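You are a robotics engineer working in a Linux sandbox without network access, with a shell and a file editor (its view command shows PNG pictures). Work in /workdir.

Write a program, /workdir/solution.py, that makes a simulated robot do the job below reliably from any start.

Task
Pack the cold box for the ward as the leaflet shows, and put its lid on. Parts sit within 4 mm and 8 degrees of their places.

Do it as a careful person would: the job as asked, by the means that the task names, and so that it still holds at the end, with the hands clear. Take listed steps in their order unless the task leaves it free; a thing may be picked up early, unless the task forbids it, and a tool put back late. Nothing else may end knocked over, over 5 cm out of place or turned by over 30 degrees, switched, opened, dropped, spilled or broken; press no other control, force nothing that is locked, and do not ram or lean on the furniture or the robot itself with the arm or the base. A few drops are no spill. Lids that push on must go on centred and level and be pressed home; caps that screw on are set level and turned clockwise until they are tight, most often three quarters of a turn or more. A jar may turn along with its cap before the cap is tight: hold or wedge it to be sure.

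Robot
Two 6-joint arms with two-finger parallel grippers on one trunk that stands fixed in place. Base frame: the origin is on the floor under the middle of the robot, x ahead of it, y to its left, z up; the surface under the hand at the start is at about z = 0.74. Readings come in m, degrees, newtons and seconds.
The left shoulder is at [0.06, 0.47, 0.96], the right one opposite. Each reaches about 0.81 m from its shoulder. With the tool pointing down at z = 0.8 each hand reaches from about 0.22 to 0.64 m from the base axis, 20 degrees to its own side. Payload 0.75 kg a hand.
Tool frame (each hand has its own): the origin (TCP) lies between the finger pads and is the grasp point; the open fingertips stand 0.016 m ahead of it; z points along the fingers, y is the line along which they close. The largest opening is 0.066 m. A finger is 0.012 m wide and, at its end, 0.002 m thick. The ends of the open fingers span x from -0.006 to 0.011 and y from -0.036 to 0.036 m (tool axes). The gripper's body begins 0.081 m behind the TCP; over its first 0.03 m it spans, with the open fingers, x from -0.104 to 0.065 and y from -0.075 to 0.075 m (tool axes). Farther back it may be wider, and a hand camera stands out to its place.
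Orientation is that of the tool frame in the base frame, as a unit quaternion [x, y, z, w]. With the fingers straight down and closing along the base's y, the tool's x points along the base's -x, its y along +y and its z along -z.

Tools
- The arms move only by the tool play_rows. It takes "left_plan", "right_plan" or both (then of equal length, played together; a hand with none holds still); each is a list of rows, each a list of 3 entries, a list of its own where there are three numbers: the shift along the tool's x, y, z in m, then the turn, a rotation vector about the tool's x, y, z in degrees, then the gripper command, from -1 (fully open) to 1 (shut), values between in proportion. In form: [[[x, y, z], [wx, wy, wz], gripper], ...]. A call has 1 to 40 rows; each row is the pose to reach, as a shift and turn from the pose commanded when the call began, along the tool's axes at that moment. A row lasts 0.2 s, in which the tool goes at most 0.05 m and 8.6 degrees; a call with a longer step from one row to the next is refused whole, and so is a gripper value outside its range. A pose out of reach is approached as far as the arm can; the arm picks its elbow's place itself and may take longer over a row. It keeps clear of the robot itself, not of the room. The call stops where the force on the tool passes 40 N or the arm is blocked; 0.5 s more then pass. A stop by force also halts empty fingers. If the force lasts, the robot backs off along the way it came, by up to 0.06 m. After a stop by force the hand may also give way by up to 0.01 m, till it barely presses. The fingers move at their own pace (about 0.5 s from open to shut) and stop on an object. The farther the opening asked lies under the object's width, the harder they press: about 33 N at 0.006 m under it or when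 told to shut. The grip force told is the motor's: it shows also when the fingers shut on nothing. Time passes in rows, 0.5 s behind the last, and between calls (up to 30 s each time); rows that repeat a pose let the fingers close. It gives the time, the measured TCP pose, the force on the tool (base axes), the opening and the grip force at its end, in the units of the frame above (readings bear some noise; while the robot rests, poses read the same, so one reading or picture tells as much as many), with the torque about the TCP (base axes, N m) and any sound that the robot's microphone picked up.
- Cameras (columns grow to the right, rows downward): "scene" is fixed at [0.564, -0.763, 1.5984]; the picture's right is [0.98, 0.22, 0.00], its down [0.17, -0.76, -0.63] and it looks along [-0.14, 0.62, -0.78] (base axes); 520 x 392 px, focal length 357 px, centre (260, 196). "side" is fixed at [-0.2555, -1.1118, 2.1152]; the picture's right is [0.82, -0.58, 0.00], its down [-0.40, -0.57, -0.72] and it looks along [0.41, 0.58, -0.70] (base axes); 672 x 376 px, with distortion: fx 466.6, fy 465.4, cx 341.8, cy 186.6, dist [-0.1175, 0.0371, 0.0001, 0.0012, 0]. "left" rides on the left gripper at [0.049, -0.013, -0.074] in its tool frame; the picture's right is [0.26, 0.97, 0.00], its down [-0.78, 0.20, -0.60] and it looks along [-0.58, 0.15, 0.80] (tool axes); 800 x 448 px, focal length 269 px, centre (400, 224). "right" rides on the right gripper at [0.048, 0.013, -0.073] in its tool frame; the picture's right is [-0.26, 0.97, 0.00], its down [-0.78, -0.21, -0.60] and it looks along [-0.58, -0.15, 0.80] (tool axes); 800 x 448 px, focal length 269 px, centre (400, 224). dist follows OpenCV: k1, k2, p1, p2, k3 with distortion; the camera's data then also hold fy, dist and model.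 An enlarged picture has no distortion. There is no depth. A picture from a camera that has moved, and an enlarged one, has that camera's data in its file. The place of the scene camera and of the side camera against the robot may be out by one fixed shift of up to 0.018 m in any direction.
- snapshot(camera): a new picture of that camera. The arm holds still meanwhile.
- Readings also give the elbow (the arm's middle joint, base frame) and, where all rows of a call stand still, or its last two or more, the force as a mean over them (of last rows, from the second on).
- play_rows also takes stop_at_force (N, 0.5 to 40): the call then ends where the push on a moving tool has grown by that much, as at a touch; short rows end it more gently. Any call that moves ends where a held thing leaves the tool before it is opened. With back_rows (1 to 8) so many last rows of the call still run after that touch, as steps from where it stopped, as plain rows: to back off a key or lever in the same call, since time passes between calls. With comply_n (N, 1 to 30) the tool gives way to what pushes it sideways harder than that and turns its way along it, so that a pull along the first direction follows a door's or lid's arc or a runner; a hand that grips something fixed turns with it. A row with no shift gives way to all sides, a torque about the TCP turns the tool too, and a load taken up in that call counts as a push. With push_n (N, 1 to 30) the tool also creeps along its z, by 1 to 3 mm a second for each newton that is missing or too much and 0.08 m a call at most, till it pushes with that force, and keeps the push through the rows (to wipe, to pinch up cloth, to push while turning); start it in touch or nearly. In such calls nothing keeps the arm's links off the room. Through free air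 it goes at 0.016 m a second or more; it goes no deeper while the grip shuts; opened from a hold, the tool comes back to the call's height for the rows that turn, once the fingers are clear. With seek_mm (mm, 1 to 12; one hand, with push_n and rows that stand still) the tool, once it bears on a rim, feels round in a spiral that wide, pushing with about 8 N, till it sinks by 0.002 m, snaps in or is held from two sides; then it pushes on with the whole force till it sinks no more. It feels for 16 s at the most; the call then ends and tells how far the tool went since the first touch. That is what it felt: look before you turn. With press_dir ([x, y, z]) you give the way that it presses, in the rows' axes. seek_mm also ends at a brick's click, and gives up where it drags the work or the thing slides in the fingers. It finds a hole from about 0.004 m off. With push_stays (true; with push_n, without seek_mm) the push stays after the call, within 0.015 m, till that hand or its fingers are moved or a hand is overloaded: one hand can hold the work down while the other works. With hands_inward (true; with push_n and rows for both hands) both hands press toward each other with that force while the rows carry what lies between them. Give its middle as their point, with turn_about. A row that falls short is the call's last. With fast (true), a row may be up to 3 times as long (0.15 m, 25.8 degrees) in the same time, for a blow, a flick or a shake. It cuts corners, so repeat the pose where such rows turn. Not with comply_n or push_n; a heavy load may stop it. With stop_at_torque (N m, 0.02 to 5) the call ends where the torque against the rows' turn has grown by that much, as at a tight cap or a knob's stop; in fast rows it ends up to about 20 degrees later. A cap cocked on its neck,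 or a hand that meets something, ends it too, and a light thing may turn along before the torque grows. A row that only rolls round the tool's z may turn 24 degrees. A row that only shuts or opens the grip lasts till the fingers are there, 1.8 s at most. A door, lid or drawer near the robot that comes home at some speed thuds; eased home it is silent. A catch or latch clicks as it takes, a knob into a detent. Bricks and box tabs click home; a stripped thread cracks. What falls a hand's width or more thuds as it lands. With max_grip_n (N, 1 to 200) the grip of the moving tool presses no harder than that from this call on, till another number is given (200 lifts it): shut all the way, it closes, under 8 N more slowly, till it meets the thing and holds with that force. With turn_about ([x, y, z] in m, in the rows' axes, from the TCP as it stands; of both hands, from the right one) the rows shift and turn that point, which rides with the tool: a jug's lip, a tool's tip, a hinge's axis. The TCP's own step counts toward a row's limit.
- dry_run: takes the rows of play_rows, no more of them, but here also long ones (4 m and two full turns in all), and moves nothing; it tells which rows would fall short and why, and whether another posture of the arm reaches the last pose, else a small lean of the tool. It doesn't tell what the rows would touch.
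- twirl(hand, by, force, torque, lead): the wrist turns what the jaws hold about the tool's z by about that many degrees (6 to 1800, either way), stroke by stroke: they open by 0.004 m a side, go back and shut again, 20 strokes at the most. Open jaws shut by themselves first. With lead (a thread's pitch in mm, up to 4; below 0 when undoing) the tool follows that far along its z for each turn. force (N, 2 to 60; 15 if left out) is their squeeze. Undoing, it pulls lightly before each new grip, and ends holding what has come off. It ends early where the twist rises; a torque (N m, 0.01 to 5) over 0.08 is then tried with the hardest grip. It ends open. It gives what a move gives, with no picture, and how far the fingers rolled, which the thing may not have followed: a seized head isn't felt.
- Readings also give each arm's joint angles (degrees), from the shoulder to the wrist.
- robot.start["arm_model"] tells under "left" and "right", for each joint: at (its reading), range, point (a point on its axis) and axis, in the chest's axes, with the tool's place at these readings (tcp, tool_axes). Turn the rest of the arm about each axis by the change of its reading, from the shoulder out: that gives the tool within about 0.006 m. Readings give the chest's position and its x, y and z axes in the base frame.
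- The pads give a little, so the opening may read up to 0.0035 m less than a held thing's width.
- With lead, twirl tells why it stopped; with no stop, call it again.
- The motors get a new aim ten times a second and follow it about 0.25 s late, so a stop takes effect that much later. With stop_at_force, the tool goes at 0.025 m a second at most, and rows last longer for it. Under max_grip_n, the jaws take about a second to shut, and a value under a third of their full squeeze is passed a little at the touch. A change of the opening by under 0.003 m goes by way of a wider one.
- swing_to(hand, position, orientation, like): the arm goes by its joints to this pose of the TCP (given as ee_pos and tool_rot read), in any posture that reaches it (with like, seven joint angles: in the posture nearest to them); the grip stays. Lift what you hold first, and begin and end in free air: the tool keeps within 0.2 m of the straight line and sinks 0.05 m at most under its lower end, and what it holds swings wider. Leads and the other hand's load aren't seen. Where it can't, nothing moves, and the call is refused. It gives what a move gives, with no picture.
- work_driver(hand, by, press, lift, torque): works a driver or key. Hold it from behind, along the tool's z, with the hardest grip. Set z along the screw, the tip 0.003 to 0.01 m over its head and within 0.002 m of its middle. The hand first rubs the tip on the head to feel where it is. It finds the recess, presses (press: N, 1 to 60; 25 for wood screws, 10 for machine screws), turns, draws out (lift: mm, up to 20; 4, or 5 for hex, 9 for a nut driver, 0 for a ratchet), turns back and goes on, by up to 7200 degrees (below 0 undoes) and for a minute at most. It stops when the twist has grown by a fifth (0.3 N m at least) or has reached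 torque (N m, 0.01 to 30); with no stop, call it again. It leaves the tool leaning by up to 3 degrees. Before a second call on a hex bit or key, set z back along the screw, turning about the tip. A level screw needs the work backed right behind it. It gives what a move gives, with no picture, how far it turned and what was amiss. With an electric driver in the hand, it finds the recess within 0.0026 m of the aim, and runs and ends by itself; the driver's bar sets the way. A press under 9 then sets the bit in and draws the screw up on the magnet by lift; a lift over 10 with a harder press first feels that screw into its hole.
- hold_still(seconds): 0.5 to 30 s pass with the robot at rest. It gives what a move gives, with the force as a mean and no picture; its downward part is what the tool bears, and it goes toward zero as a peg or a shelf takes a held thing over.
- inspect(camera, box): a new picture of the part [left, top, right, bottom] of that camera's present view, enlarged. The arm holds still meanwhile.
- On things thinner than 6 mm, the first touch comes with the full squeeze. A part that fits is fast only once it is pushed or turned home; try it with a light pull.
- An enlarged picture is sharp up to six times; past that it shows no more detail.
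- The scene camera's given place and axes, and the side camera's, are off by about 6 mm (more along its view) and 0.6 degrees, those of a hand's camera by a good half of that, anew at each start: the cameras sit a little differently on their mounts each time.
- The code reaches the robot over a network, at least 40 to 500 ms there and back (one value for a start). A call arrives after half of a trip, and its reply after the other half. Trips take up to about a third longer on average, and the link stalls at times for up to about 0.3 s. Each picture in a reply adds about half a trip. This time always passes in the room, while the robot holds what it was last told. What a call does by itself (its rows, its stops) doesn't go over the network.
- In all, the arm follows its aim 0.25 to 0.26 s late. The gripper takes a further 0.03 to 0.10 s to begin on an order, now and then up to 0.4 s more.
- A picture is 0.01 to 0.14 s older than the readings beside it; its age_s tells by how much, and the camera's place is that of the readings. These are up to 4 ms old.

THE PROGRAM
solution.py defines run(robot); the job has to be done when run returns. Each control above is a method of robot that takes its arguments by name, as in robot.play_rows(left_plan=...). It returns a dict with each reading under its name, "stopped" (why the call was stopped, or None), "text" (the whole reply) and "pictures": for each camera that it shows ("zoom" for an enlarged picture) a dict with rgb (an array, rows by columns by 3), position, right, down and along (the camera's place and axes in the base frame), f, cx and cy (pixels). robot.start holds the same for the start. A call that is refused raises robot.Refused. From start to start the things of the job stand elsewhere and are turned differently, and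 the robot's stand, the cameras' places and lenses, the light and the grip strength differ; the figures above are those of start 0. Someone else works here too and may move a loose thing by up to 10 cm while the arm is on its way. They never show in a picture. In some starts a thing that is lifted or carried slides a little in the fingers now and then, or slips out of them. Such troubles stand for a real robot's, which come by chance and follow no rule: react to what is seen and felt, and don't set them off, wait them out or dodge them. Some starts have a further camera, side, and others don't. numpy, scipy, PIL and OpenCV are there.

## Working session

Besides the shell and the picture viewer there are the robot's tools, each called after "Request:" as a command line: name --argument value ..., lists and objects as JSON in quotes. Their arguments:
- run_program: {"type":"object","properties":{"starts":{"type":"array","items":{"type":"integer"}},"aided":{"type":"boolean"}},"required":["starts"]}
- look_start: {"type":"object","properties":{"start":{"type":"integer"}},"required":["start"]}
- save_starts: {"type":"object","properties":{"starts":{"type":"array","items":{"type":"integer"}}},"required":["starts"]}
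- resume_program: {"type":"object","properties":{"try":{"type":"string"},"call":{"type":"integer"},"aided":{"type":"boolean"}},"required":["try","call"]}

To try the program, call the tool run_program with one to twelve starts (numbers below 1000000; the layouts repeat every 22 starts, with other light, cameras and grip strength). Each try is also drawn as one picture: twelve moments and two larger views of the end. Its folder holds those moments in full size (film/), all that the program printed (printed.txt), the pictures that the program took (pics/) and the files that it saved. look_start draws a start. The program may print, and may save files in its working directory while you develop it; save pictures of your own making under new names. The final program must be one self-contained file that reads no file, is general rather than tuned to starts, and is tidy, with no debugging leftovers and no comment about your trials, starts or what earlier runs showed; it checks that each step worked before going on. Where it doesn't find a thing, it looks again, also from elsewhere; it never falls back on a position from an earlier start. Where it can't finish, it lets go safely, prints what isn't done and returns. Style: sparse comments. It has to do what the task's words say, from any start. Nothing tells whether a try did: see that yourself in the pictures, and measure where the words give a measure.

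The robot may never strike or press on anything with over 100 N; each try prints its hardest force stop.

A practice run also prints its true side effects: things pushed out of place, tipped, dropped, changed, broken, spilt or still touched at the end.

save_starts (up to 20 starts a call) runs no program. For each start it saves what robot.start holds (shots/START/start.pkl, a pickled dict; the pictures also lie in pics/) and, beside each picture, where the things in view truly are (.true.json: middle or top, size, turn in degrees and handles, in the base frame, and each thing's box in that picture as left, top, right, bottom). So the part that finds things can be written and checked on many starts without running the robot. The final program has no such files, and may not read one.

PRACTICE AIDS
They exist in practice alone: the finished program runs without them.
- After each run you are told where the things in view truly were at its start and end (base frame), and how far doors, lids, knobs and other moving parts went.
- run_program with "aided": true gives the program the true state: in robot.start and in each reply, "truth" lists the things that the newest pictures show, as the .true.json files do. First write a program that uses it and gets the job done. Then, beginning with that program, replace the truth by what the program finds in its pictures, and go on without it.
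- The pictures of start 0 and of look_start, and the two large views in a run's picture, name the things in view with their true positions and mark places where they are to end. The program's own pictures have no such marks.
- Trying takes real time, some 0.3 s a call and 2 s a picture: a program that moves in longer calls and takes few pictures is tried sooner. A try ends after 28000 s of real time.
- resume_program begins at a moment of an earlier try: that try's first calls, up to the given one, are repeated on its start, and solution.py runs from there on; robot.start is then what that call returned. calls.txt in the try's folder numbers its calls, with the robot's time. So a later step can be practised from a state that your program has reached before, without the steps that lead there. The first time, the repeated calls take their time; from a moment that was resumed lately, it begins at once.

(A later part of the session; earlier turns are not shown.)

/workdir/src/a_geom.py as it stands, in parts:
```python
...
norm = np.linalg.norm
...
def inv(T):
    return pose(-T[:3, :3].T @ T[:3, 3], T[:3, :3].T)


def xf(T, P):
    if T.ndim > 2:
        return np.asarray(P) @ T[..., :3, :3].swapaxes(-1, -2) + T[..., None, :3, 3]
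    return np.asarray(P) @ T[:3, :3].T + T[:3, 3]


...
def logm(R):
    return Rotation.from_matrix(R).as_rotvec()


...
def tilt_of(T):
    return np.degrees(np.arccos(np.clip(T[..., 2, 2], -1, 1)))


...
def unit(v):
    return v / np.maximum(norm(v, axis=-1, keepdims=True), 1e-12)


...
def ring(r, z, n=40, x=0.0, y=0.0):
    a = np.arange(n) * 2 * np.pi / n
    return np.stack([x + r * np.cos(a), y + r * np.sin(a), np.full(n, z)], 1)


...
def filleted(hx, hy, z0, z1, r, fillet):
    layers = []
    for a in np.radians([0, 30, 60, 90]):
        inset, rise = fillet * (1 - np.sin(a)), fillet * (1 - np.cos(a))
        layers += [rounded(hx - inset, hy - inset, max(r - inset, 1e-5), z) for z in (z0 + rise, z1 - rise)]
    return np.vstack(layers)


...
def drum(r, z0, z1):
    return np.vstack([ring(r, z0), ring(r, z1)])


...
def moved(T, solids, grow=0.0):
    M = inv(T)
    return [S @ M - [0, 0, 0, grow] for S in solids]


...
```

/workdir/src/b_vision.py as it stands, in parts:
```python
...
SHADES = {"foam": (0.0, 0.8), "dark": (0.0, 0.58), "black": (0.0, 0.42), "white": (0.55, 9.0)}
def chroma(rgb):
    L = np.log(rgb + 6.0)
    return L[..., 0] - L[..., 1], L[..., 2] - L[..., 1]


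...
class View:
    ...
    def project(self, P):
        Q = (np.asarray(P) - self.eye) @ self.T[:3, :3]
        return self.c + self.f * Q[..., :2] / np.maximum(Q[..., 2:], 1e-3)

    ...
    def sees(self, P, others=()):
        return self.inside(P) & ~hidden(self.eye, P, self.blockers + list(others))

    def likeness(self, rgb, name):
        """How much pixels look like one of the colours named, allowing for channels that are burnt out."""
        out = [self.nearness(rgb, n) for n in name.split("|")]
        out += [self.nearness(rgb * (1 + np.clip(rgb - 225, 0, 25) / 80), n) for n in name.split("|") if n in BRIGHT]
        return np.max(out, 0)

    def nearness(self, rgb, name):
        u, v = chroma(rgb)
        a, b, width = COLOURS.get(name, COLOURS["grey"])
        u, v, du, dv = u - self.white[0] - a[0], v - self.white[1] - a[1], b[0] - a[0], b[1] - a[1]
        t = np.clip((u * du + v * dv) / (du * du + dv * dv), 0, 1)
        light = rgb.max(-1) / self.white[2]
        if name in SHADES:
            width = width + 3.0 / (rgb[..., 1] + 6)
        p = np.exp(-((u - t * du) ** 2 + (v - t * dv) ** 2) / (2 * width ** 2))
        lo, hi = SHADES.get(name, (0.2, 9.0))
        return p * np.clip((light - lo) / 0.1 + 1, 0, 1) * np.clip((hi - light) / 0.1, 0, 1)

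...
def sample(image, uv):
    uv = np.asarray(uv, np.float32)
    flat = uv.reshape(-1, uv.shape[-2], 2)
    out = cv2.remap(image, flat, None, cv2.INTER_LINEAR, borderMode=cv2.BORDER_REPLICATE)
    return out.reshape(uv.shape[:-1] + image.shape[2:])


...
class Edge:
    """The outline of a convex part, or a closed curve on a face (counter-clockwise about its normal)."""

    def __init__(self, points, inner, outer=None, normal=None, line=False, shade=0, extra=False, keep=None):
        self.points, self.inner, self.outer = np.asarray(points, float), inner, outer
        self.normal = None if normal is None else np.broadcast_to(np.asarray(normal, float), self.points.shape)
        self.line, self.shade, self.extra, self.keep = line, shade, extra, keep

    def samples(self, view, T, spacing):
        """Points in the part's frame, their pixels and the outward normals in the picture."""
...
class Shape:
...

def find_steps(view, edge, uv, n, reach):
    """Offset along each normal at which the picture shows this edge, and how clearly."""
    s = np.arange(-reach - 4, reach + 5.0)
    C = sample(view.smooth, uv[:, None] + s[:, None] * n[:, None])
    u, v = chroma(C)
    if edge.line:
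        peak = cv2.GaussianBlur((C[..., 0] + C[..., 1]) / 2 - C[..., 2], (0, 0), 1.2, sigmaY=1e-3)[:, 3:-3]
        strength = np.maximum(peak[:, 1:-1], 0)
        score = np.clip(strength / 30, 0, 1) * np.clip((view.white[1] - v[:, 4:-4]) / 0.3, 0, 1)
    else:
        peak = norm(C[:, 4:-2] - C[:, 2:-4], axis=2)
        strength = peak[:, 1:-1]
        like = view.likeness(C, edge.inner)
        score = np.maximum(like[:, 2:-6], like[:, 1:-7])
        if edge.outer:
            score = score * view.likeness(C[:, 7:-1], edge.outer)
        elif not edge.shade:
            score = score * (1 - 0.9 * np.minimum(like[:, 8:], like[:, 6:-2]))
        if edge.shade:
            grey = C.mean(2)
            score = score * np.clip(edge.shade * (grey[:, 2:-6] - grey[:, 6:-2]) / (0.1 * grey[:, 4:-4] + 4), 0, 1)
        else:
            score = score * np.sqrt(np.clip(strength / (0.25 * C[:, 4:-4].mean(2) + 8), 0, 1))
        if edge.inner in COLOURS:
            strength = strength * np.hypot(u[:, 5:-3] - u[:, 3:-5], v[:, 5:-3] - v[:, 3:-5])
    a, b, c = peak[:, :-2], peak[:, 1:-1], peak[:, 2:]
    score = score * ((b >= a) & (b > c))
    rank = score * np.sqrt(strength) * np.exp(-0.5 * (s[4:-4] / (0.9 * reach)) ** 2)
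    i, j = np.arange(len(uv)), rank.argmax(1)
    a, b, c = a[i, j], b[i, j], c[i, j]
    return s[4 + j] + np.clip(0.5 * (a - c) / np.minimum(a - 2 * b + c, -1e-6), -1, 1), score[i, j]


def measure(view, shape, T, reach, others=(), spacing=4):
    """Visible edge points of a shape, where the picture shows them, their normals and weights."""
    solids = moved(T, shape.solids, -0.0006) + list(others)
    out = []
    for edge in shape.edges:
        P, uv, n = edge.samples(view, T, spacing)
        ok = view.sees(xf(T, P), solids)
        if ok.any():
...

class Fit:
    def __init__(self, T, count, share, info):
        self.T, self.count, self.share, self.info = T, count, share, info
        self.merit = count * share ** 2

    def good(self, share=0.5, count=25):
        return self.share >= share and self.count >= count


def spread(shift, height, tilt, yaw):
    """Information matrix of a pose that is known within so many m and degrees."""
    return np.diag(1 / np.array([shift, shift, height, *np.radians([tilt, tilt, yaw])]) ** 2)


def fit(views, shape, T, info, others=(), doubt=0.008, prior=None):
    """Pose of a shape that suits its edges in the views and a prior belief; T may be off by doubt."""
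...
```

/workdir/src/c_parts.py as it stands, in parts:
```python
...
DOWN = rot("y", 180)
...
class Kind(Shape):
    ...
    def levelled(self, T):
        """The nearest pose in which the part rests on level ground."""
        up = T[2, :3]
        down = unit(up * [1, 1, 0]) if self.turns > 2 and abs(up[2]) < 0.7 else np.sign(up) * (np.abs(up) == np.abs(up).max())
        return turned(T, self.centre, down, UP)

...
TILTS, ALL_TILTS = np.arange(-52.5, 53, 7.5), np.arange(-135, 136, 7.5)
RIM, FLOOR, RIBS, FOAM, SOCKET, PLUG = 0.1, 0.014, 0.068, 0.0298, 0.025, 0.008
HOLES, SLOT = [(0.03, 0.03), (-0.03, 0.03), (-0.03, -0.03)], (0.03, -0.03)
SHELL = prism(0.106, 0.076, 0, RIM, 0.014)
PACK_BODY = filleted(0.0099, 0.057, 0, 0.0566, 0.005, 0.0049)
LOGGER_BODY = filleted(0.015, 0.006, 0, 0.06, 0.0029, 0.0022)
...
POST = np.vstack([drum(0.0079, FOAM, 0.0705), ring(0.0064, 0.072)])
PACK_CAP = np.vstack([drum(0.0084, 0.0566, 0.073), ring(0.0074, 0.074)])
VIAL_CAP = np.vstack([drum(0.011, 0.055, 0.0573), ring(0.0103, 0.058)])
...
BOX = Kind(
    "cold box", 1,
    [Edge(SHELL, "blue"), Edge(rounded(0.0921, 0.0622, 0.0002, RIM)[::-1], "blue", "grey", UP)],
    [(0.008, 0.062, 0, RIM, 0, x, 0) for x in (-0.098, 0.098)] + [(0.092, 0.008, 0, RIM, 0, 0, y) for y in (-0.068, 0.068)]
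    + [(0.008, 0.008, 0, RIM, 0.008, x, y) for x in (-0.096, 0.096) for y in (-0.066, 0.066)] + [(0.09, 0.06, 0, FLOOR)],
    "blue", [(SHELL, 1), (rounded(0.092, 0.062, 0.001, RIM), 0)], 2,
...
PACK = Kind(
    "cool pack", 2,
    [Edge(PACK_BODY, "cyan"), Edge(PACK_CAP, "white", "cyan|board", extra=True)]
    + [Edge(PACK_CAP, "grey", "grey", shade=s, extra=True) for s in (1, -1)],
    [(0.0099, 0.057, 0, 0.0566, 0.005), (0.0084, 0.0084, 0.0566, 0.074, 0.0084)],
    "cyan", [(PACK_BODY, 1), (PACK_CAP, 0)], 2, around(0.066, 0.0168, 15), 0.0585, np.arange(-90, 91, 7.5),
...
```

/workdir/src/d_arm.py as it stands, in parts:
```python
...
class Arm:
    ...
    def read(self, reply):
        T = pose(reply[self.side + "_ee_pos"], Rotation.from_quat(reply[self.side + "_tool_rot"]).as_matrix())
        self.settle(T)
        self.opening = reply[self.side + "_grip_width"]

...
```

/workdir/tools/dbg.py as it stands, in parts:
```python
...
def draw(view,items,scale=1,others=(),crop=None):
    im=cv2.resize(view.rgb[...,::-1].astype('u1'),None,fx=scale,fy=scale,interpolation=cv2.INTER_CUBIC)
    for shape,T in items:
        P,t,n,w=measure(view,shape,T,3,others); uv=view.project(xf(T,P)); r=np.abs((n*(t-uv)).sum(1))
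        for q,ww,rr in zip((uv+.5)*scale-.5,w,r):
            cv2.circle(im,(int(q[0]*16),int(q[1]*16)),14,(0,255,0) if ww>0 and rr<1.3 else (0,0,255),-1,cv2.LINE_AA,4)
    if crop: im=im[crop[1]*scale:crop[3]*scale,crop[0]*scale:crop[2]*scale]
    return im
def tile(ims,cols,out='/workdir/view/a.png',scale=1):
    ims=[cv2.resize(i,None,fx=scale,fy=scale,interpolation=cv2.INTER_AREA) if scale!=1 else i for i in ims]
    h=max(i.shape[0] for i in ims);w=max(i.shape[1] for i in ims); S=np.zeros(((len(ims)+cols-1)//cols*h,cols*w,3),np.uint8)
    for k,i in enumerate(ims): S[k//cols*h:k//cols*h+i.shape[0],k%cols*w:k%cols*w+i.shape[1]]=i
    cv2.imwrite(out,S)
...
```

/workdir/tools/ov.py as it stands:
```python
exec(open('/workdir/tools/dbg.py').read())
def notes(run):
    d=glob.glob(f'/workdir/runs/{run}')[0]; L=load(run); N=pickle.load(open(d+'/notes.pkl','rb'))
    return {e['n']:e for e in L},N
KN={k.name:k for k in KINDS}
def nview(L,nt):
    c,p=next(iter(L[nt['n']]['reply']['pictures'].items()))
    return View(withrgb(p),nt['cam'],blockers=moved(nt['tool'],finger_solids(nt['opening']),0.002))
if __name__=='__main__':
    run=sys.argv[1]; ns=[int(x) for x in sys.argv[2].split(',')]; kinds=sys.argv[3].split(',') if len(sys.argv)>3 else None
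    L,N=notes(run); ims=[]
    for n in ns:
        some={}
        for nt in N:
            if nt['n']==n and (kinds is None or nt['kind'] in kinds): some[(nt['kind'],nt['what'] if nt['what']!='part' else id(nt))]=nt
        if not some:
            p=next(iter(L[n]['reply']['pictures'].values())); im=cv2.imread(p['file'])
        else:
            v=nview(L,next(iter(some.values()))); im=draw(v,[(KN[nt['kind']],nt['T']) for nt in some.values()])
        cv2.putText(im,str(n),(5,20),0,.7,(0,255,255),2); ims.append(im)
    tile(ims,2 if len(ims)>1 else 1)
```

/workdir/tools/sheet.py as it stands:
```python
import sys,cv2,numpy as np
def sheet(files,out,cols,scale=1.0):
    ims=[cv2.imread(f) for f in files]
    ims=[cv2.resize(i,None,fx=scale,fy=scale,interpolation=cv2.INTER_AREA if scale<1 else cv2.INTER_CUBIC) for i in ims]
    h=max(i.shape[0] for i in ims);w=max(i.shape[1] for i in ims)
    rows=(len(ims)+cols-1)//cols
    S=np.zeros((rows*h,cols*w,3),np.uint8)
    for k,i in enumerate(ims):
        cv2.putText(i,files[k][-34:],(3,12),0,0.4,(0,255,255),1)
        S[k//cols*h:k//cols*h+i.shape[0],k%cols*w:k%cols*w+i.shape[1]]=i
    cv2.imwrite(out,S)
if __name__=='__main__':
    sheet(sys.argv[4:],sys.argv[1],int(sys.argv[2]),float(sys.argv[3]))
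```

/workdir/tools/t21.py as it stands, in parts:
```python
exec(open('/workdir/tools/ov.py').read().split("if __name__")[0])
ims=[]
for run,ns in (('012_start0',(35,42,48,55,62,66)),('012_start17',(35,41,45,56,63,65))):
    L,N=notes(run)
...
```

View /workdir/view/a.png

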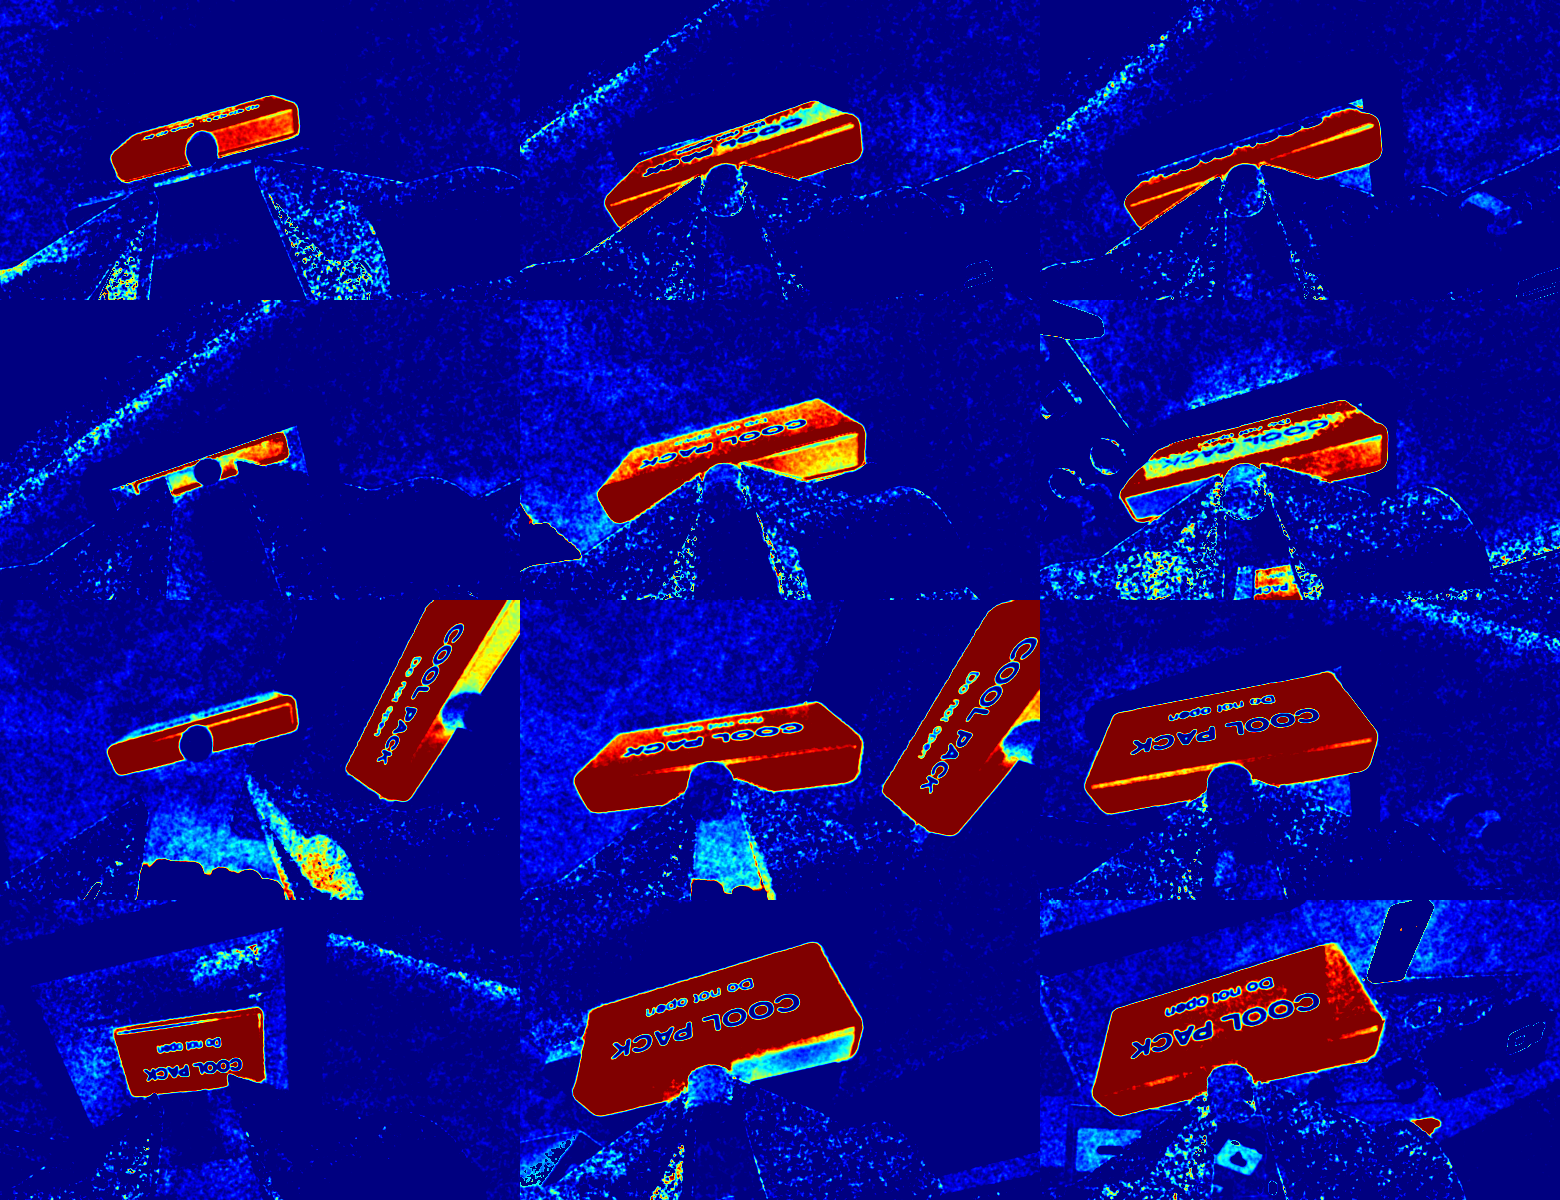

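```bash
cd /workdir && python3 - <<'EOF'
import re
p='src/b_vision.py'; s=open(p).read()
s=s.replace('''    def nearness(self, rgb, name):
        u, v = chroma(rgb)
''','''    def nearness(self, rgb, name):
        u, v = chroma(rgb)
        if name == "glossy cyan":
            u, v = u - self.white[0], v - self.white[1]
            return np.clip((-u - 1.6 * v - 0.035 - 2 / (rgb[..., 1] + 6)) / 0.06, 0, 1) * (v > -0.06) * (u < -0.08)
''')
old=s[s.index('def find_steps'):s.index('class Fit:')]
new='''def find_steps(view, edge, uv, n, reach):
    """Offset along each normal at which the picture shows this edge, how clearly, and whether its colour spills over."""
    s = np.arange(-reach - 4, reach + 5.0)
    far = sample(view.smooth, uv[:, None] + np.arange(-reach - 4, reach + 15.0)[:, None] * n[:, None])
    C, spill = far[:, :len(s)], np.zeros(len(uv), bool)
    u, v = chroma(C)
    if edge.line:
        peak = cv2.GaussianBlur((C[..., 0] + C[..., 1]) / 2 - C[..., 2], (0, 0), 1.2, sigmaY=1e-3)[:, 3:-3]
        strength = np.maximum(peak[:, 1:-1], 0)
        score = np.clip(strength / 30, 0, 1) * np.clip((view.white[1] - v[:, 4:-4]) / 0.3, 0, 1)
    else:
        peak = norm(C[:, 4:-2] - C[:, 2:-4], axis=2)
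        strength = peak[:, 1:-1]
        like = view.likeness(far if edge.lettered else C, edge.inner)
        score = 1.0
        if edge.lettered:
            gain = np.cumsum(1.4 * like - 0.4, 1)
            ahead = np.max([gain[:, 6 + k:len(s) - 2 + k] for k in range(13)], 0) - gain[:, 6:len(s) - 2]
            score, spill, like = np.exp(-ahead / 1.5), like[:, reach + 7:reach + 10].mean(1) > 0.5, like[:, :len(s)]
        score = score * np.maximum(like[:, 2:-6], like[:, 1:-7])
        if edge.outer:
            score = score * view.likeness(C[:, 7:-1], edge.outer)
        elif not edge.shade:
            score = score * (1 - 0.9 * np.minimum(like[:, 8:], like[:, 6:-2]))
        if edge.shade:
            grey = C.mean(2)
            score = score * np.clip(edge.shade * (grey[:, 2:-6] - grey[:, 6:-2]) / (0.1 * grey[:, 4:-4] + 4), 0, 1)
        else:
            score = score * np.sqrt(np.clip(strength / (0.25 * C[:, 4:-4].mean(2) + 8), 0, 1))
        if edge.inner not in SHADES:
            strength = strength * np.hypot(u[:, 5:-3] - u[:, 3:-5], v[:, 5:-3] - v[:, 3:-5])
    a, b, c = peak[:, :-2], peak[:, 1:-1], peak[:, 2:]
    score = score * ((b >= a) & (b > c))
    rank = score * np.sqrt(strength) * np.exp(-0.5 * (s[4:-4] / (0.9 * reach)) ** 2)
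    i, j = np.arange(len(uv)), rank.argmax(1)
    a, b, c = a[i, j], b[i, j], c[i, j]
    return s[4 + j] + np.clip(0.5 * (a - c) / np.minimum(a - 2 * b + c, -1e-6), -1, 1), score[i, j], spill


def measure(view, shape, T, reach, others=(), spacing=4):
    """Visible edge points of a shape, where the picture shows them, their normals and weights."""
    solids = moved(T, shape.solids, -0.0006) + list(others)
    out = []
    for edge in shape.edges:
        P, uv, n = edge.samples(view, T, spacing)
        ok = view.sees(xf(T, P), solids)
        if ok.any():
            P, uv, n = P[ok], uv[ok], n[ok]
            offset, score, spill = find_steps(view, edge, uv, n, reach)
            ok = (score > 0.2) | spill | (not edge.extra)
            out.append((P[ok], (uv + offset[:, None] * n)[ok], n[ok], 1.0 * (score[ok] > 0.2)))
    if not out:
        return np.zeros((0, 3)), np.zeros((0, 2)), np.zeros((0, 2)), np.zeros(0)
    return tuple(np.concatenate(x) for x in zip(*out))


'''
s=s.replace(old,new)
s=s.replace('''line=False, shade=0, extra=False, keep=None):''','''line=False, shade=0, extra=False, keep=None, lettered=False):''')
s=s.replace('''self.line, self.shade, self.extra, self.keep = line, shade, extra, keep''','''self.line, self.shade, self.extra, self.keep, self.lettered = line, shade, extra, keep, lettered''')
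open(p,'w').write(s)
p='src/c_parts.py'; s=open(p).read()
s=s.replace('''    [Edge(PACK_BODY, "cyan"), Edge(PACK_CAP, "white", "cyan|board", extra=True)]
    + [Edge(PACK_CAP, "grey", "grey", shade=s, extra=True) for s in (1, -1)],''','''    [Edge(PACK_BODY, "glossy cyan", keep=lambda P: P[:, 2] > 0.045, lettered=True),
     Edge(PACK_BODY, "glossy cyan", keep=lambda P: P[:, 2] <= 0.045, lettered=True, extra=True),
     Edge(PACK_CAP, "grey", "glossy cyan|board", extra=True)]
    + [Edge(PACK_CAP, "grey", "grey", shade=s, extra=True) for s in (1, -1)],''')
s=s.replace('RIM, FLOOR, RIBS, FOAM, SOCKET, PLUG = 0.1, 0.014, 0.068, 0.0298, 0.025, 0.008','RIM, FLOOR, RIBS, FOAM, SOCKET, PLUG = 0.1, 0.016, 0.068, 0.0298, 0.022, 0.008')
open(p,'w').write(s)
EOF
cat > tools/t22.py <<'EOF'
exec(open('/workdir/tools/ov.py').read().split("if __name__")[0])
ims=[]
for run,ns in (('012_start0',(35,40,42,48,51,57,62,66)),('012_start17',(35,41,43,45,58,63,65))):
    L,N=notes(run)
    for n in ns:
        c=[x for x in N if x['n']==n and x['kind']=='cool pack']; nt=min(c,key=lambda x:(x['what']!='load',norm(x['T'][:3,3]-x['tool'][:3,3]) if x['what']!='load' else 0))
        v=nview(L,nt); others=[]
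        if n==51: others=moved([x for x in N if x['n']==n and x['what']=='box'][0]['T'],BOX.solids)
        T=nt['T']
        F=fit([v],PACK,T,spread(.006,.003,3,6),others,0.011,PACK.levelled(T))
        print(run,n,F.count,'%.2f'%F.share,(inv(nt['tool'])@F.T)[:3,3]*1e3,np.degrees(logm((inv(nt['tool'])@F.T@DOWN)[:3,:3])).round(1),'tilt %.1f'%tilt_of(F.T))
        im=draw(v,[(PACK,F.T)],2,others)[120:520,480:1140]; cv2.putText(im,str(n),(5,20),0,.7,(0,255,255),2); ims.append(im)
tile(ims,3,scale=.8)
EOF
python3 tools/t22.py
```

```text
012_start0 35 73 0.96 [-11.4675  -2.481  128.1596] [ 0.7 -7.9 -0.2] tilt 1.3
012_start0 40 88 0.99 [-7.4763 -0.5411 74.7852] [ 0.2 -6.8 -0.2] tilt 0.4
012_start0 42 82 0.94 [-6.3592  0.0804 77.1308] [-0.1 -5.8 -4.2] tilt 0.7
012_start0 48 32 0.46 [-14.5731   1.0058  76.1911] [ -0.2 -12.6  -6.9] tilt 6.6
012_start0 51 12 0.41 [-20.1404  -1.1399  65.8737] [  2.1 -21.8  -3.9] tilt 0.4
012_start0 57 50 0.69 [ -7.6262  -2.1099 126.5744] [  1.1 -11.8   0. ] tilt 5.1
012_start0 62 90 0.98 [-1.327  -0.2857 75.8675] [ 0.  -1.4  0. ] tilt 0.1
012_start0 66 90 0.99 [-2.1444  2.1649 75.0743] [-2.3 -2.5 -0.4] tilt 5.5
012_start17 35 44 0.62 [-11.3748  -2.6511 133.8631] [  2.1 -10.1  -0.3] tilt 3.4
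012_start17 41 100 0.93 [ 6.7961  1.0668 74.3083] [-1.3 -0.1  5.8] tilt 5.3
012_start17 43 100 0.96 [ 6.6604  0.7685 74.9307] [-1.2 -0.1  5.9] tilt 5.6
012_start17 45 19 0.26 [-3.3738 -2.0037 76.7218] [ 0.8 -6.1  4.3] tilt 1.9
012_start17 58 96 0.90 [ 32.7823  -5.5767 129.1357] [ 0.7 22.6  0.6] tilt 0.1
012_start17 63 153 0.93 [30.4036 -0.1258 68.8944] [-0.6 23.9 -0.5] tilt 1.4
012_start17 65 146 0.88 [30.527   0.3329 69.0728] [-0.5 23.8 -0.5] tilt 0.6
```

View /workdir/view/a.png

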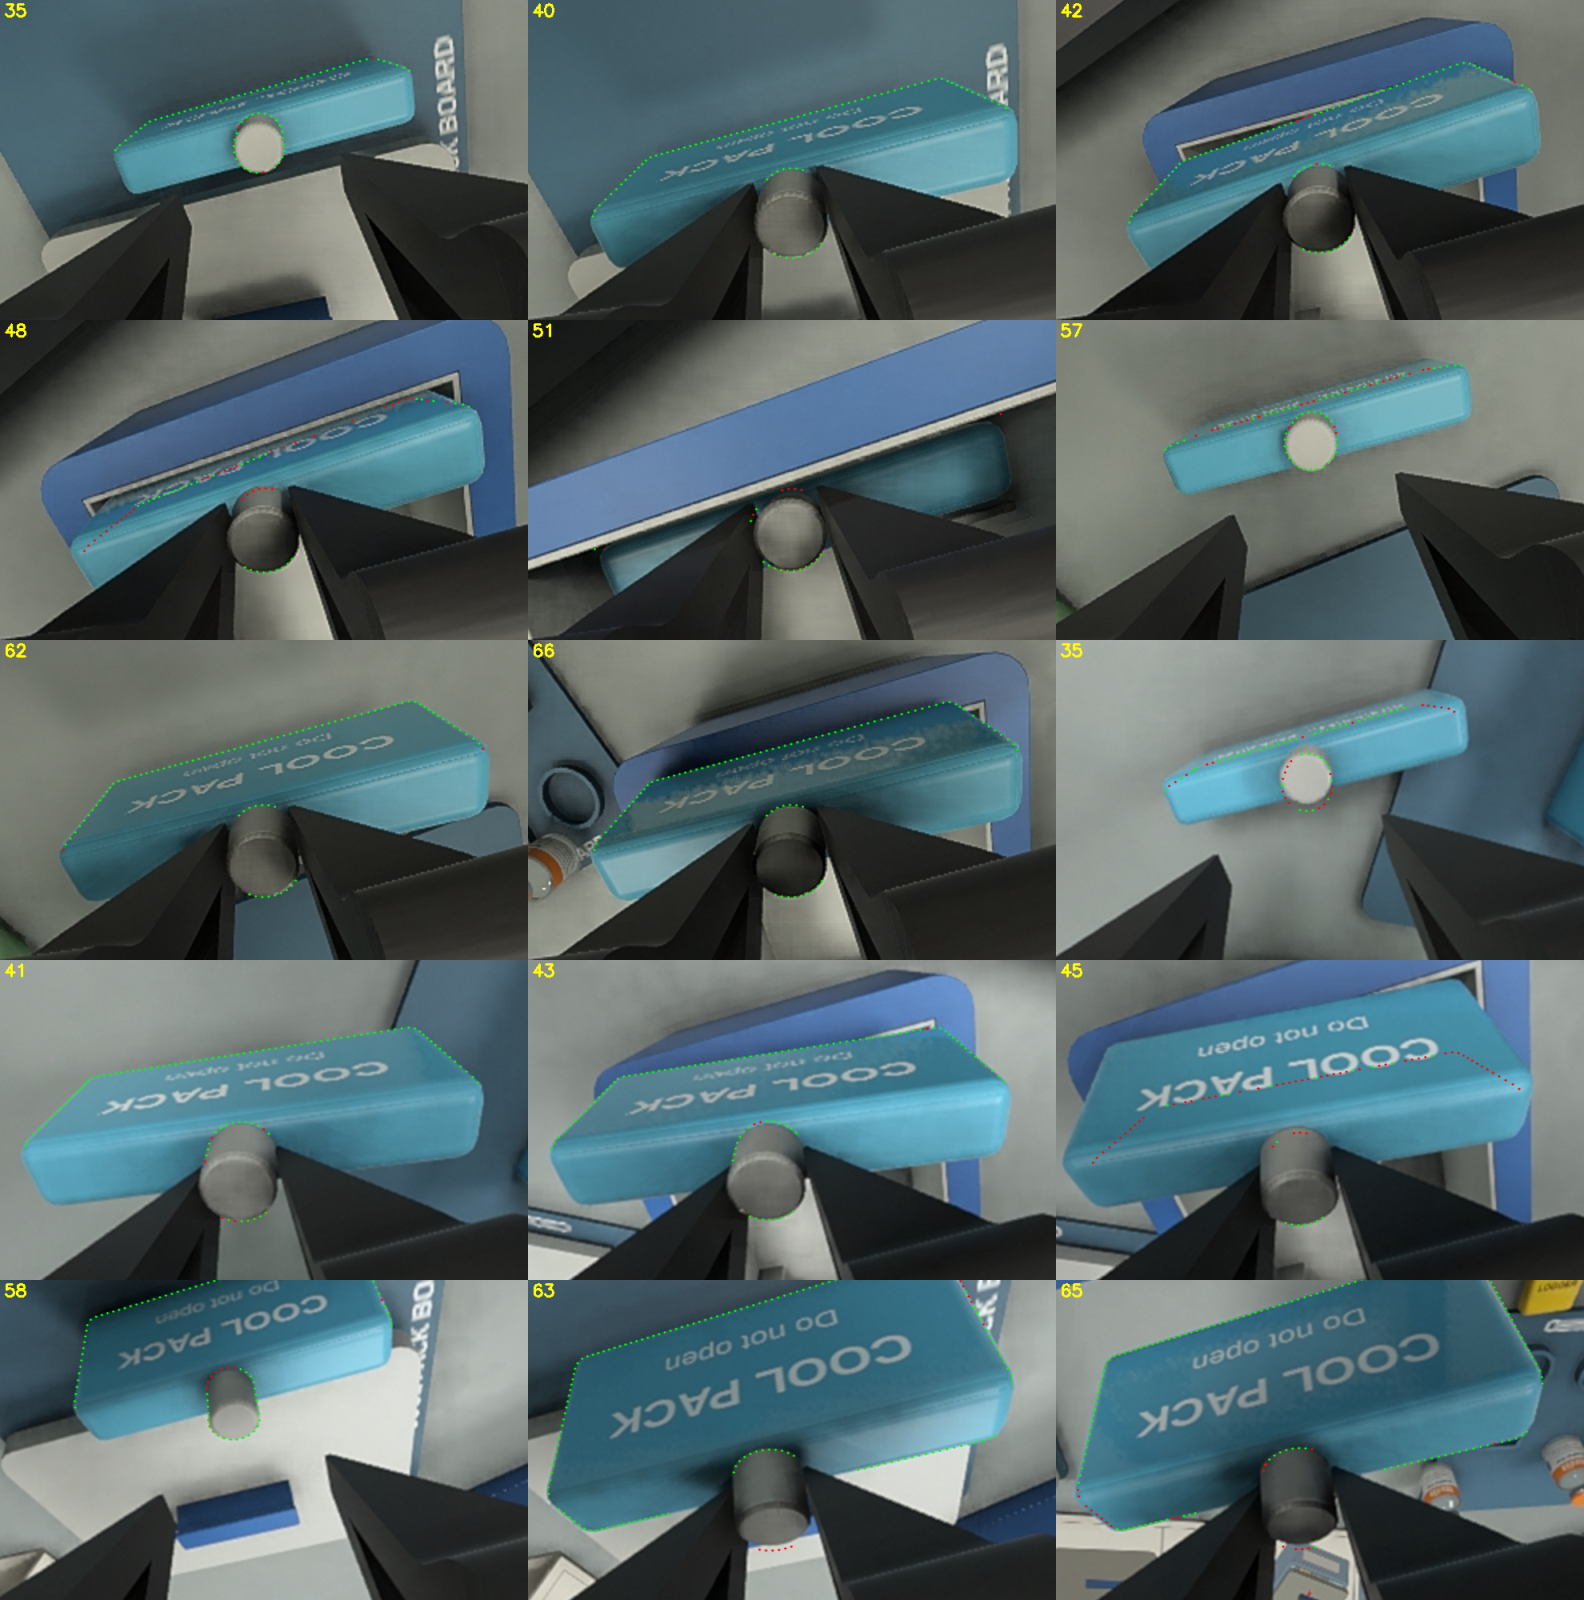

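```bash
cd /workdir && sed -i 's/solids = moved(T, shape.solids, -0.0006) + list(others)/solids = moved(T, shape.solids, -0.0017) + list(others)/' src/b_vision.py && python3 tools/t22.py
```

```text
012_start0 35 122 0.94 [-11.5054  -2.8932 128.4138] [ 1.1 -7.8 -0.2] tilt 1.2
012_start0 40 97 0.92 [-7.0545 -0.4666 73.344 ] [ 0.6 -6.7 -0.1] tilt 0.7
012_start0 42 100 0.91 [-6.0447 -0.1009 76.0636] [-0.2 -5.6 -4.3] tilt 1.0
012_start0 48 56 0.61 [-14.3044   0.1475  74.3889] [  0.6 -13.3  -5.9] tilt 7.2
012_start0 51 26 0.53 [-20.8316  -4.9238  67.2863] [  4.  -22.   -2.3] tilt 2.3
012_start0 57 99 0.77 [ -8.3658  -1.9719 128.8459] [  0.8 -12.8   0. ] tilt 6.1
012_start0 62 95 0.88 [-0.9136 -0.5684 74.4336] [ 1.  -1.3  0.4] tilt 1.0
012_start0 66 99 0.92 [-1.7473  2.1253 73.5777] [-2.3 -2.4 -0.4] tilt 5.6
012_start17 35 93 0.76 [-11.2824   0.7589 132.2748] [  0.5 -14.4  -0.3] tilt 7.7
012_start17 41 144 0.97 [ 6.986   1.2389 73.4934] [-1.5  0.2  5.8] tilt 5.6
012_start17 43 143 0.92 [ 6.9439  1.0285 73.7257] [-1.4  0.2  5.9] tilt 5.9
012_start17 45 41 0.30 [ 5.0186 -2.6913 73.1005] [ 2.3 -1.5  0.7] tilt 2.9
012_start17 58 143 0.89 [ 32.9379  -5.7187 127.9058] [ 0.9 23.3  0.5] tilt 0.7
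012_start17 63 162 0.93 [30.4068 -0.0606 68.817 ] [-0.6 23.8 -0.5] tilt 1.4
012_start17 65 155 0.89 [30.5306  0.3226 69.0661] [-0.6 23.8 -0.5] tilt 0.6
```

View /workdir/view/a.png

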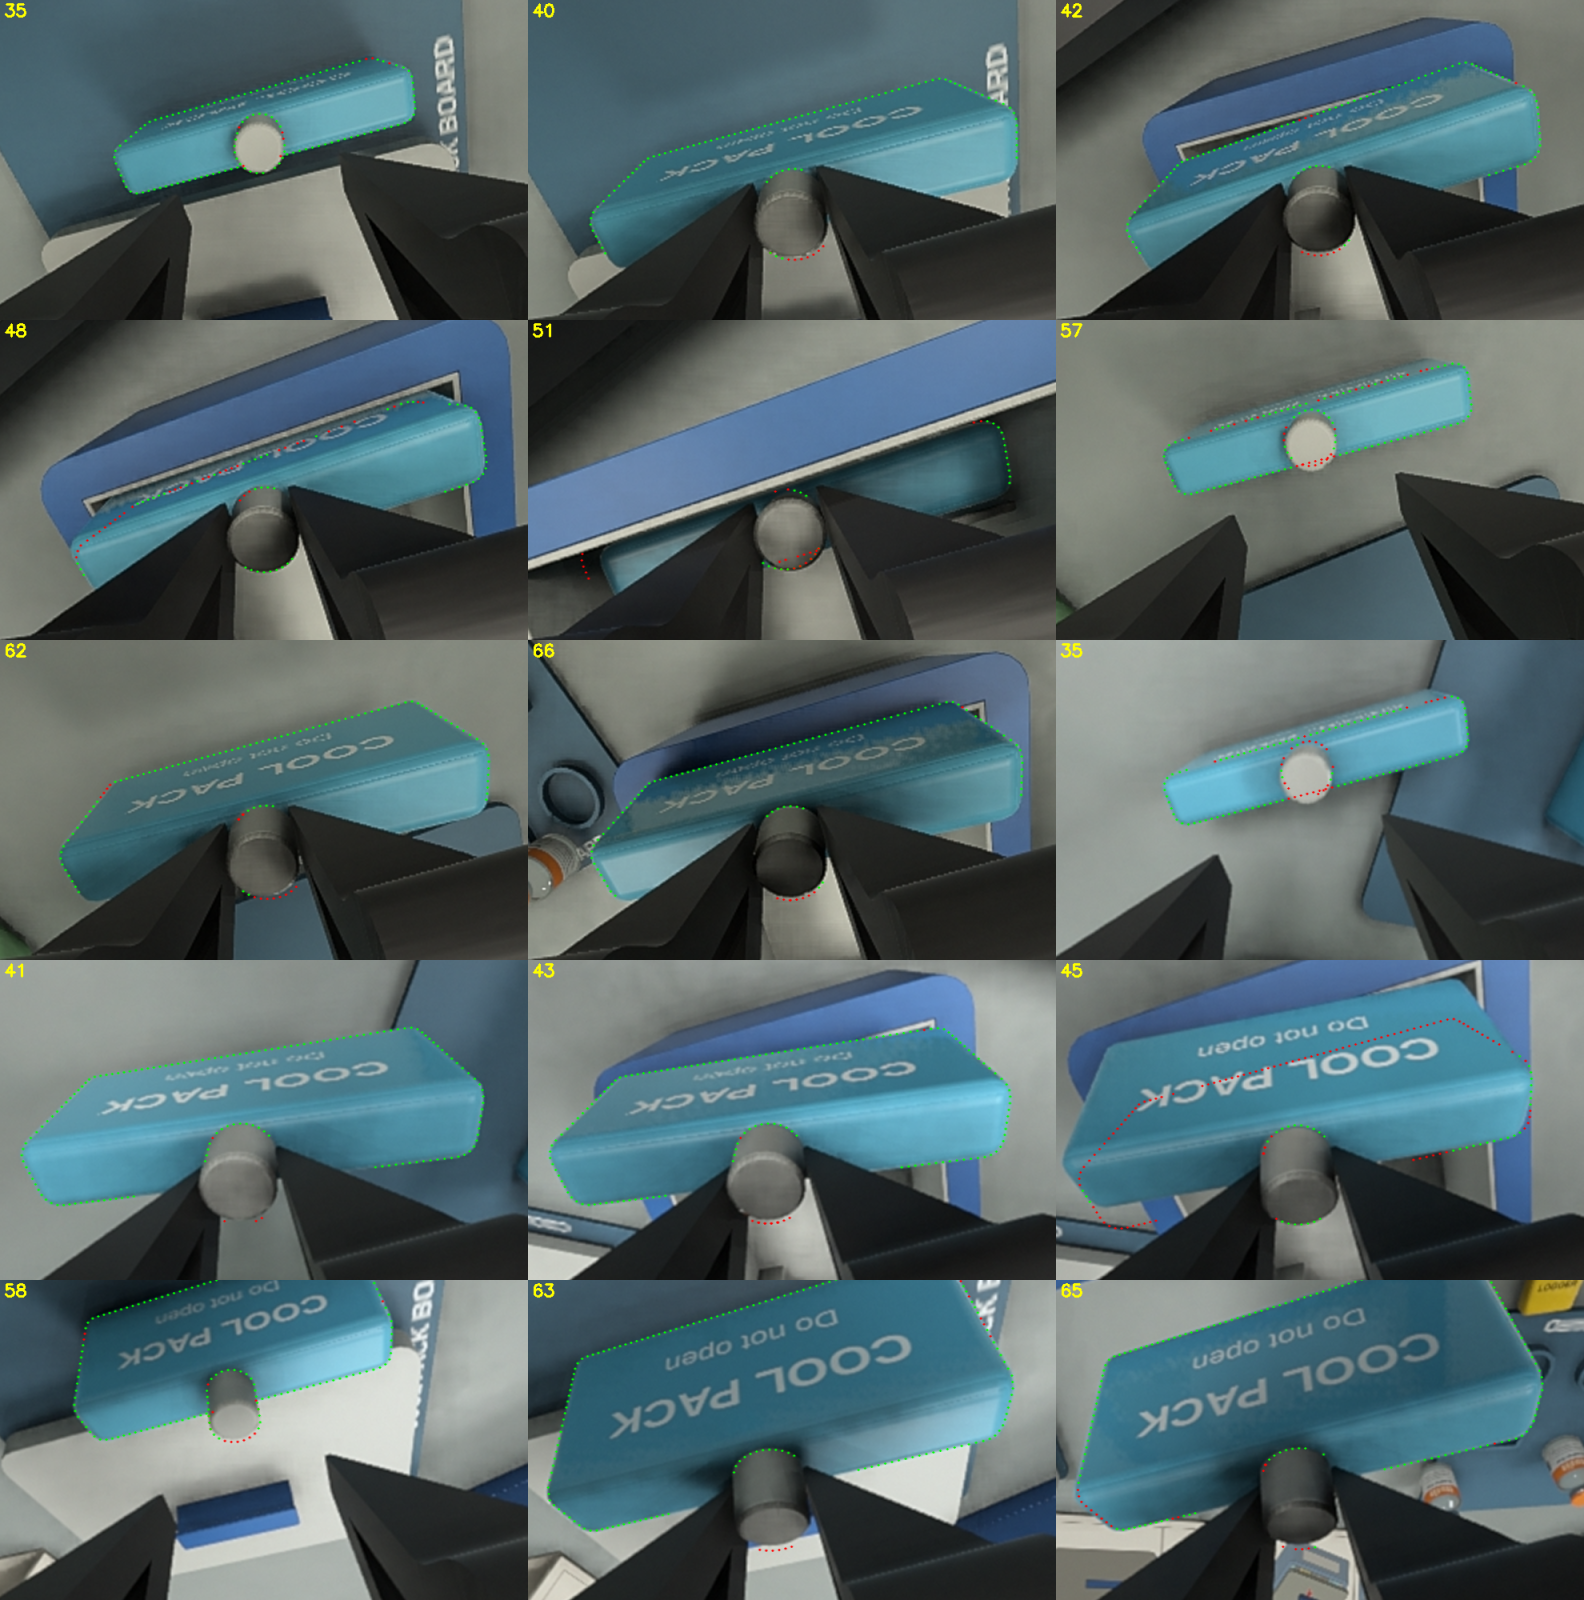

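```bash
cd /workdir && python3 - <<'EOF'
p='src/b_vision.py'; s=open(p).read()
s=s.replace('''line=False, shade=0, extra=False, keep=None, lettered=False):''','''line=False, shade=0, extra=False, keep=None, glossy=False):''')
s=s.replace('''self.keep, self.lettered = line, shade, extra, keep, lettered''','''self.keep, self.glossy = line, shade, extra, keep, glossy''')
s=s.replace('edge.lettered','edge.glossy')
s=s.replace('''            ok = (score > 0.2) | spill | (not edge.extra)
''','''            if edge.glossy and edge.extra:
                score = score * (np.abs(unit(view.eye - xf(T, P)) @ T[:3, 0]) > 0.16)
            ok = (score > 0.2) | spill | (not edge.extra)
''')
open(p,'w').write(s)
p='src/c_parts.py'; s=open(p).read()
s=s.replace('lettered=True','glossy=True')
open(p,'w').write(s)
EOF
cat > tools/t23.py <<'EOF'
exec(open('/workdir/tools/ov.py').read().split("if __name__")[0])
data=[]
for run,ns in (('012_start0',(35,40,42,62,66)),('012_start17',(41,43,58,63,65,78,84,280+2,280+7))):
    L,N=notes(run)
    for n in ns:
        c=[x for x in N if x['n']==n and x['kind']=='cool pack']
        if not c: continue
        nt=min(c,key=lambda x:(x['what']!='load',norm(x['T'][:3,3]-x['tool'][:3,3]) if x['what']!='load' else 0))
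        v=nview(L,nt); F=fit([v],PACK,nt['T'],spread(.006,.003,3,6),[],0.011,PACK.levelled(nt['T']))
        if F.share>.8: data.append((v,F.T))
print(len(data))
def make(hb,hc,r,bev,hx,hy,f):
    B=filleted(hx,hy,0,hb,0.005,f); C=np.vstack([drum(r,hb,hc-bev),ring(r-bev,hc)])
    return Shape([Edge(B,"glossy cyan",keep=lambda P:P[:,2]>0.045,glossy=True),Edge(B,"glossy cyan",keep=lambda P:P[:,2]<=0.045,glossy=True,extra=True),Edge(C,"grey","glossy cyan|board",extra=True)]+[Edge(C,"grey","grey",shade=s,extra=True) for s in(1,-1)],PACK.solids,PACK.centre)
def cost(x):
    sh=make(*x); tot=0
    for v,T in data:
        F=fit([v],sh,T,spread(.006,.006,3,6),[],0.0005)
        P,t,n,w=measure(v,sh,F.T,3); r=np.abs((n*(t-v.project(xf(F.T,P)))).sum(1))
        tot+=np.where(w>0,np.minimum(r,2)**2,2).mean()
    return tot/len(data)
x=np.array([.0566,.074,.0084,.001,.0099,.057,.0049]); c=cost(x); print(c)
for rnd,st in enumerate((.0008,.0004,.0003)):
    for k in (1,0,2,3,4,6):
        for sg in(1,-1):
            while True:
                y=x.copy(); y[k]+=sg*st*(.4 if k in(2,4) else 1)
                if y[6]>.00495 or y[3]<0: break
                d=cost(y)
                if d<c: x,c=y,d
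                else: break
    print(x*1e3,c)
EOF
time python3 tools/t23.py
```

```text
12
0.3898394730571706
[56.6 76.4  8.4  1.   9.9 57.   4.1] 0.26757660823528906
[56.6 77.2  8.4  1.   9.9 57.   4.1] 0.24521361178294265
[56.9 77.5  8.4  1.   9.9 57.   4.1] 0.23380855384052654
real	0m8.907s
user	0m8.987s
sys	0m0.099s
```

```bash
cd /workdir && sed -i 's|tot+=np.where(w>0,np.minimum(r,2)\*\*2,2).mean()|tot-=(w*np.exp(-(r/1.0)**2)).sum()/(len(measure(v,PACK,F.T,3)[0]))|' tools/t23.py && time python3 tools/t23.py
```

```text
12
-0.8399315991420576
[56.6 72.4  8.4  1.   9.9 57.   4.9] -0.8794742890066359
[56.6  72.4   8.56  1.    9.74 57.    4.5 ] -0.8885765748123952
[56.6  72.4   8.44  1.    9.74 57.    4.5 ] -0.8913759176282006
real	0m9.629s
user	0m9.713s
sys	0m0.096s
```

```bash
cd /workdir && sed -i 's/PACK_CAP = np.vstack(\[drum(0.0084, 0.0566, 0.073), ring(0.0074, 0.074)\])/PACK_CAP = np.vstack([drum(0.0084, 0.0566, 0.0715), ring(0.0074, 0.0725)])/; s/PACK_BODY = filleted(0.0099, 0.057, 0, 0.0566, 0.005, 0.0049)/PACK_BODY = filleted(0.0098, 0.057, 0, 0.0566, 0.005, 0.0046)/' src/c_parts.py; ls -t view | head -40; ls runs
```

```text
a.png
s20.png
s17.png
s16.png
s7.png
s5.png
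s3.png
s11.png
s4.png
map.png
c.png
b.png
003_start5
004_start5
005_start5
006_start11
007_start8
008_start17
009_start11
010_start11
011_start11
011_start16
011_start17
011_start20
011_start3
011_start4
011_start5
011_start7
012_start0
012_start17
```

```bash
cd /workdir && ls runs/003_start5/pics | head -40; ls runs/004_start5/pics | head -30; ls -la runs | head -30; ls
```

```text
000_left.json
000_left.png
000_right.json
000_right.png
000_scene.json
000_scene.png
000_side.json
000_side.png
001_zoom.json
001_zoom.png
000_left.json
000_left.png
000_right.json
000_right.png
000_scene.json
000_scene.png
000_side.json
000_side.png
001_zoom.json
001_zoom.png
002_zoom.json
002_zoom.png
003_zoom.json
003_zoom.png
004_zoom.json
004_zoom.png
005_zoom.json
005_zoom.png
006_zoom.json
006_zoom.png
007_zoom.json
007_zoom.png
008_zoom.json
008_zoom.png
009_left.json
009_left.png
total 80
drwxr-xr-x 20 agent agent 4096 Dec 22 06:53 .
drwxr-xr-x 11 agent agent 4096 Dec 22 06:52 ..
drwxr-xr-x  4 agent agent 4096 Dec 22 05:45 003_start5
drwxr-xr-x  4 agent agent 4096 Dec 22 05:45 004_start5
drwxr-xr-x  3 agent agent 4096 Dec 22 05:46 005_start5
drwxr-xr-x  4 agent agent 4096 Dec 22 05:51 006_start11
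drwxr-xr-x  4 agent agent 4096 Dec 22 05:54 007_start8
drwxr-xr-x  4 agent agent 4096 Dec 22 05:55 008_start17
drwxr-xr-x  4 agent agent 4096 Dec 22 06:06 009_start11
drwxr-xr-x  4 agent agent 4096 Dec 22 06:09 010_start11
drwxr-xr-x  4 agent agent 4096 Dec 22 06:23 011_start11
drwxr-xr-x  4 agent agent 4096 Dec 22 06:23 011_start16
drwxr-xr-x  4 agent agent 4096 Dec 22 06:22 011_start17
drwxr-xr-x  4 agent agent 4096 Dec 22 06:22 011_start20
drwxr-xr-x  4 agent agent 4096 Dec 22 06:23 011_start3
drwxr-xr-x  4 agent agent 4096 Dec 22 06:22 011_start4
drwxr-xr-x  4 agent agent 4096 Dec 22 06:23 011_start5
drwxr-xr-x  4 agent agent 4096 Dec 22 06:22 011_start7
drwxr-xr-x  4 agent agent 4096 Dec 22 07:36 012_start0
drwxr-xr-x  4 agent agent 4096 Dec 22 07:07 012_start17
debug.txt
dev
exp
mk.sh
pics
runs
shots
solution.py
src
start0
tools
view
```

```bash
cd /workdir && python3 tools/sheet.py view/a.png 4 0.5 runs/004_start5/pics/0*_{left,right}.png runs/006_start11/pics/0*_{left,right}.png 2>&1 | tail -2; ls runs/004_start5/pics/*.png runs/006_start11/pics/*.png | wc -l; ls runs/004_start5/pics/0*_{left,right}.png runs/006_start11/pics/0*_{left,right}.png | tr '\n' ' '
```

```text
43
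runs/004_start5/pics/000_left.png runs/004_start5/pics/000_right.png runs/004_start5/pics/009_left.png runs/006_start11/pics/000_left.png runs/006_start11/pics/000_right.png runs/006_start11/pics/005_left.png runs/006_start11/pics/009_left.png runs/006_start11/pics/012_left.png runs/006_start11/pics/016_left.png runs/006_start11/pics/020_left.png runs/006_start11/pics/023_left.png runs/006_start11/pics/027_left.png runs/006_start11/pics/031_left.png runs/006_start11/pics/034_left.png runs/006_start11/pics/038_left.png runs/006_start11/pics/040_left.png runs/006_start11/pics/042_left.png runs/006_start11/pics/045_left.png runs/006_start11/pics/052_right.png runs/006_start11/pics/055_right.png runs/006_start11/pics/059_right.png runs/006_start11/pics/063_right.png runs/006_start11/pics/066_right.png runs/006_start11/pics/070_right.png runs/006_start11/pics/073_right.png runs/006_start11/pics/077_right.png runs/006_start11/pics/080_right.png runs/006_start11/pics/084_right.png runs/006_start11/pics/086_right.png runs/006_start11/pics/089_right.png runs/006_start11/pics/091_right.png 
```

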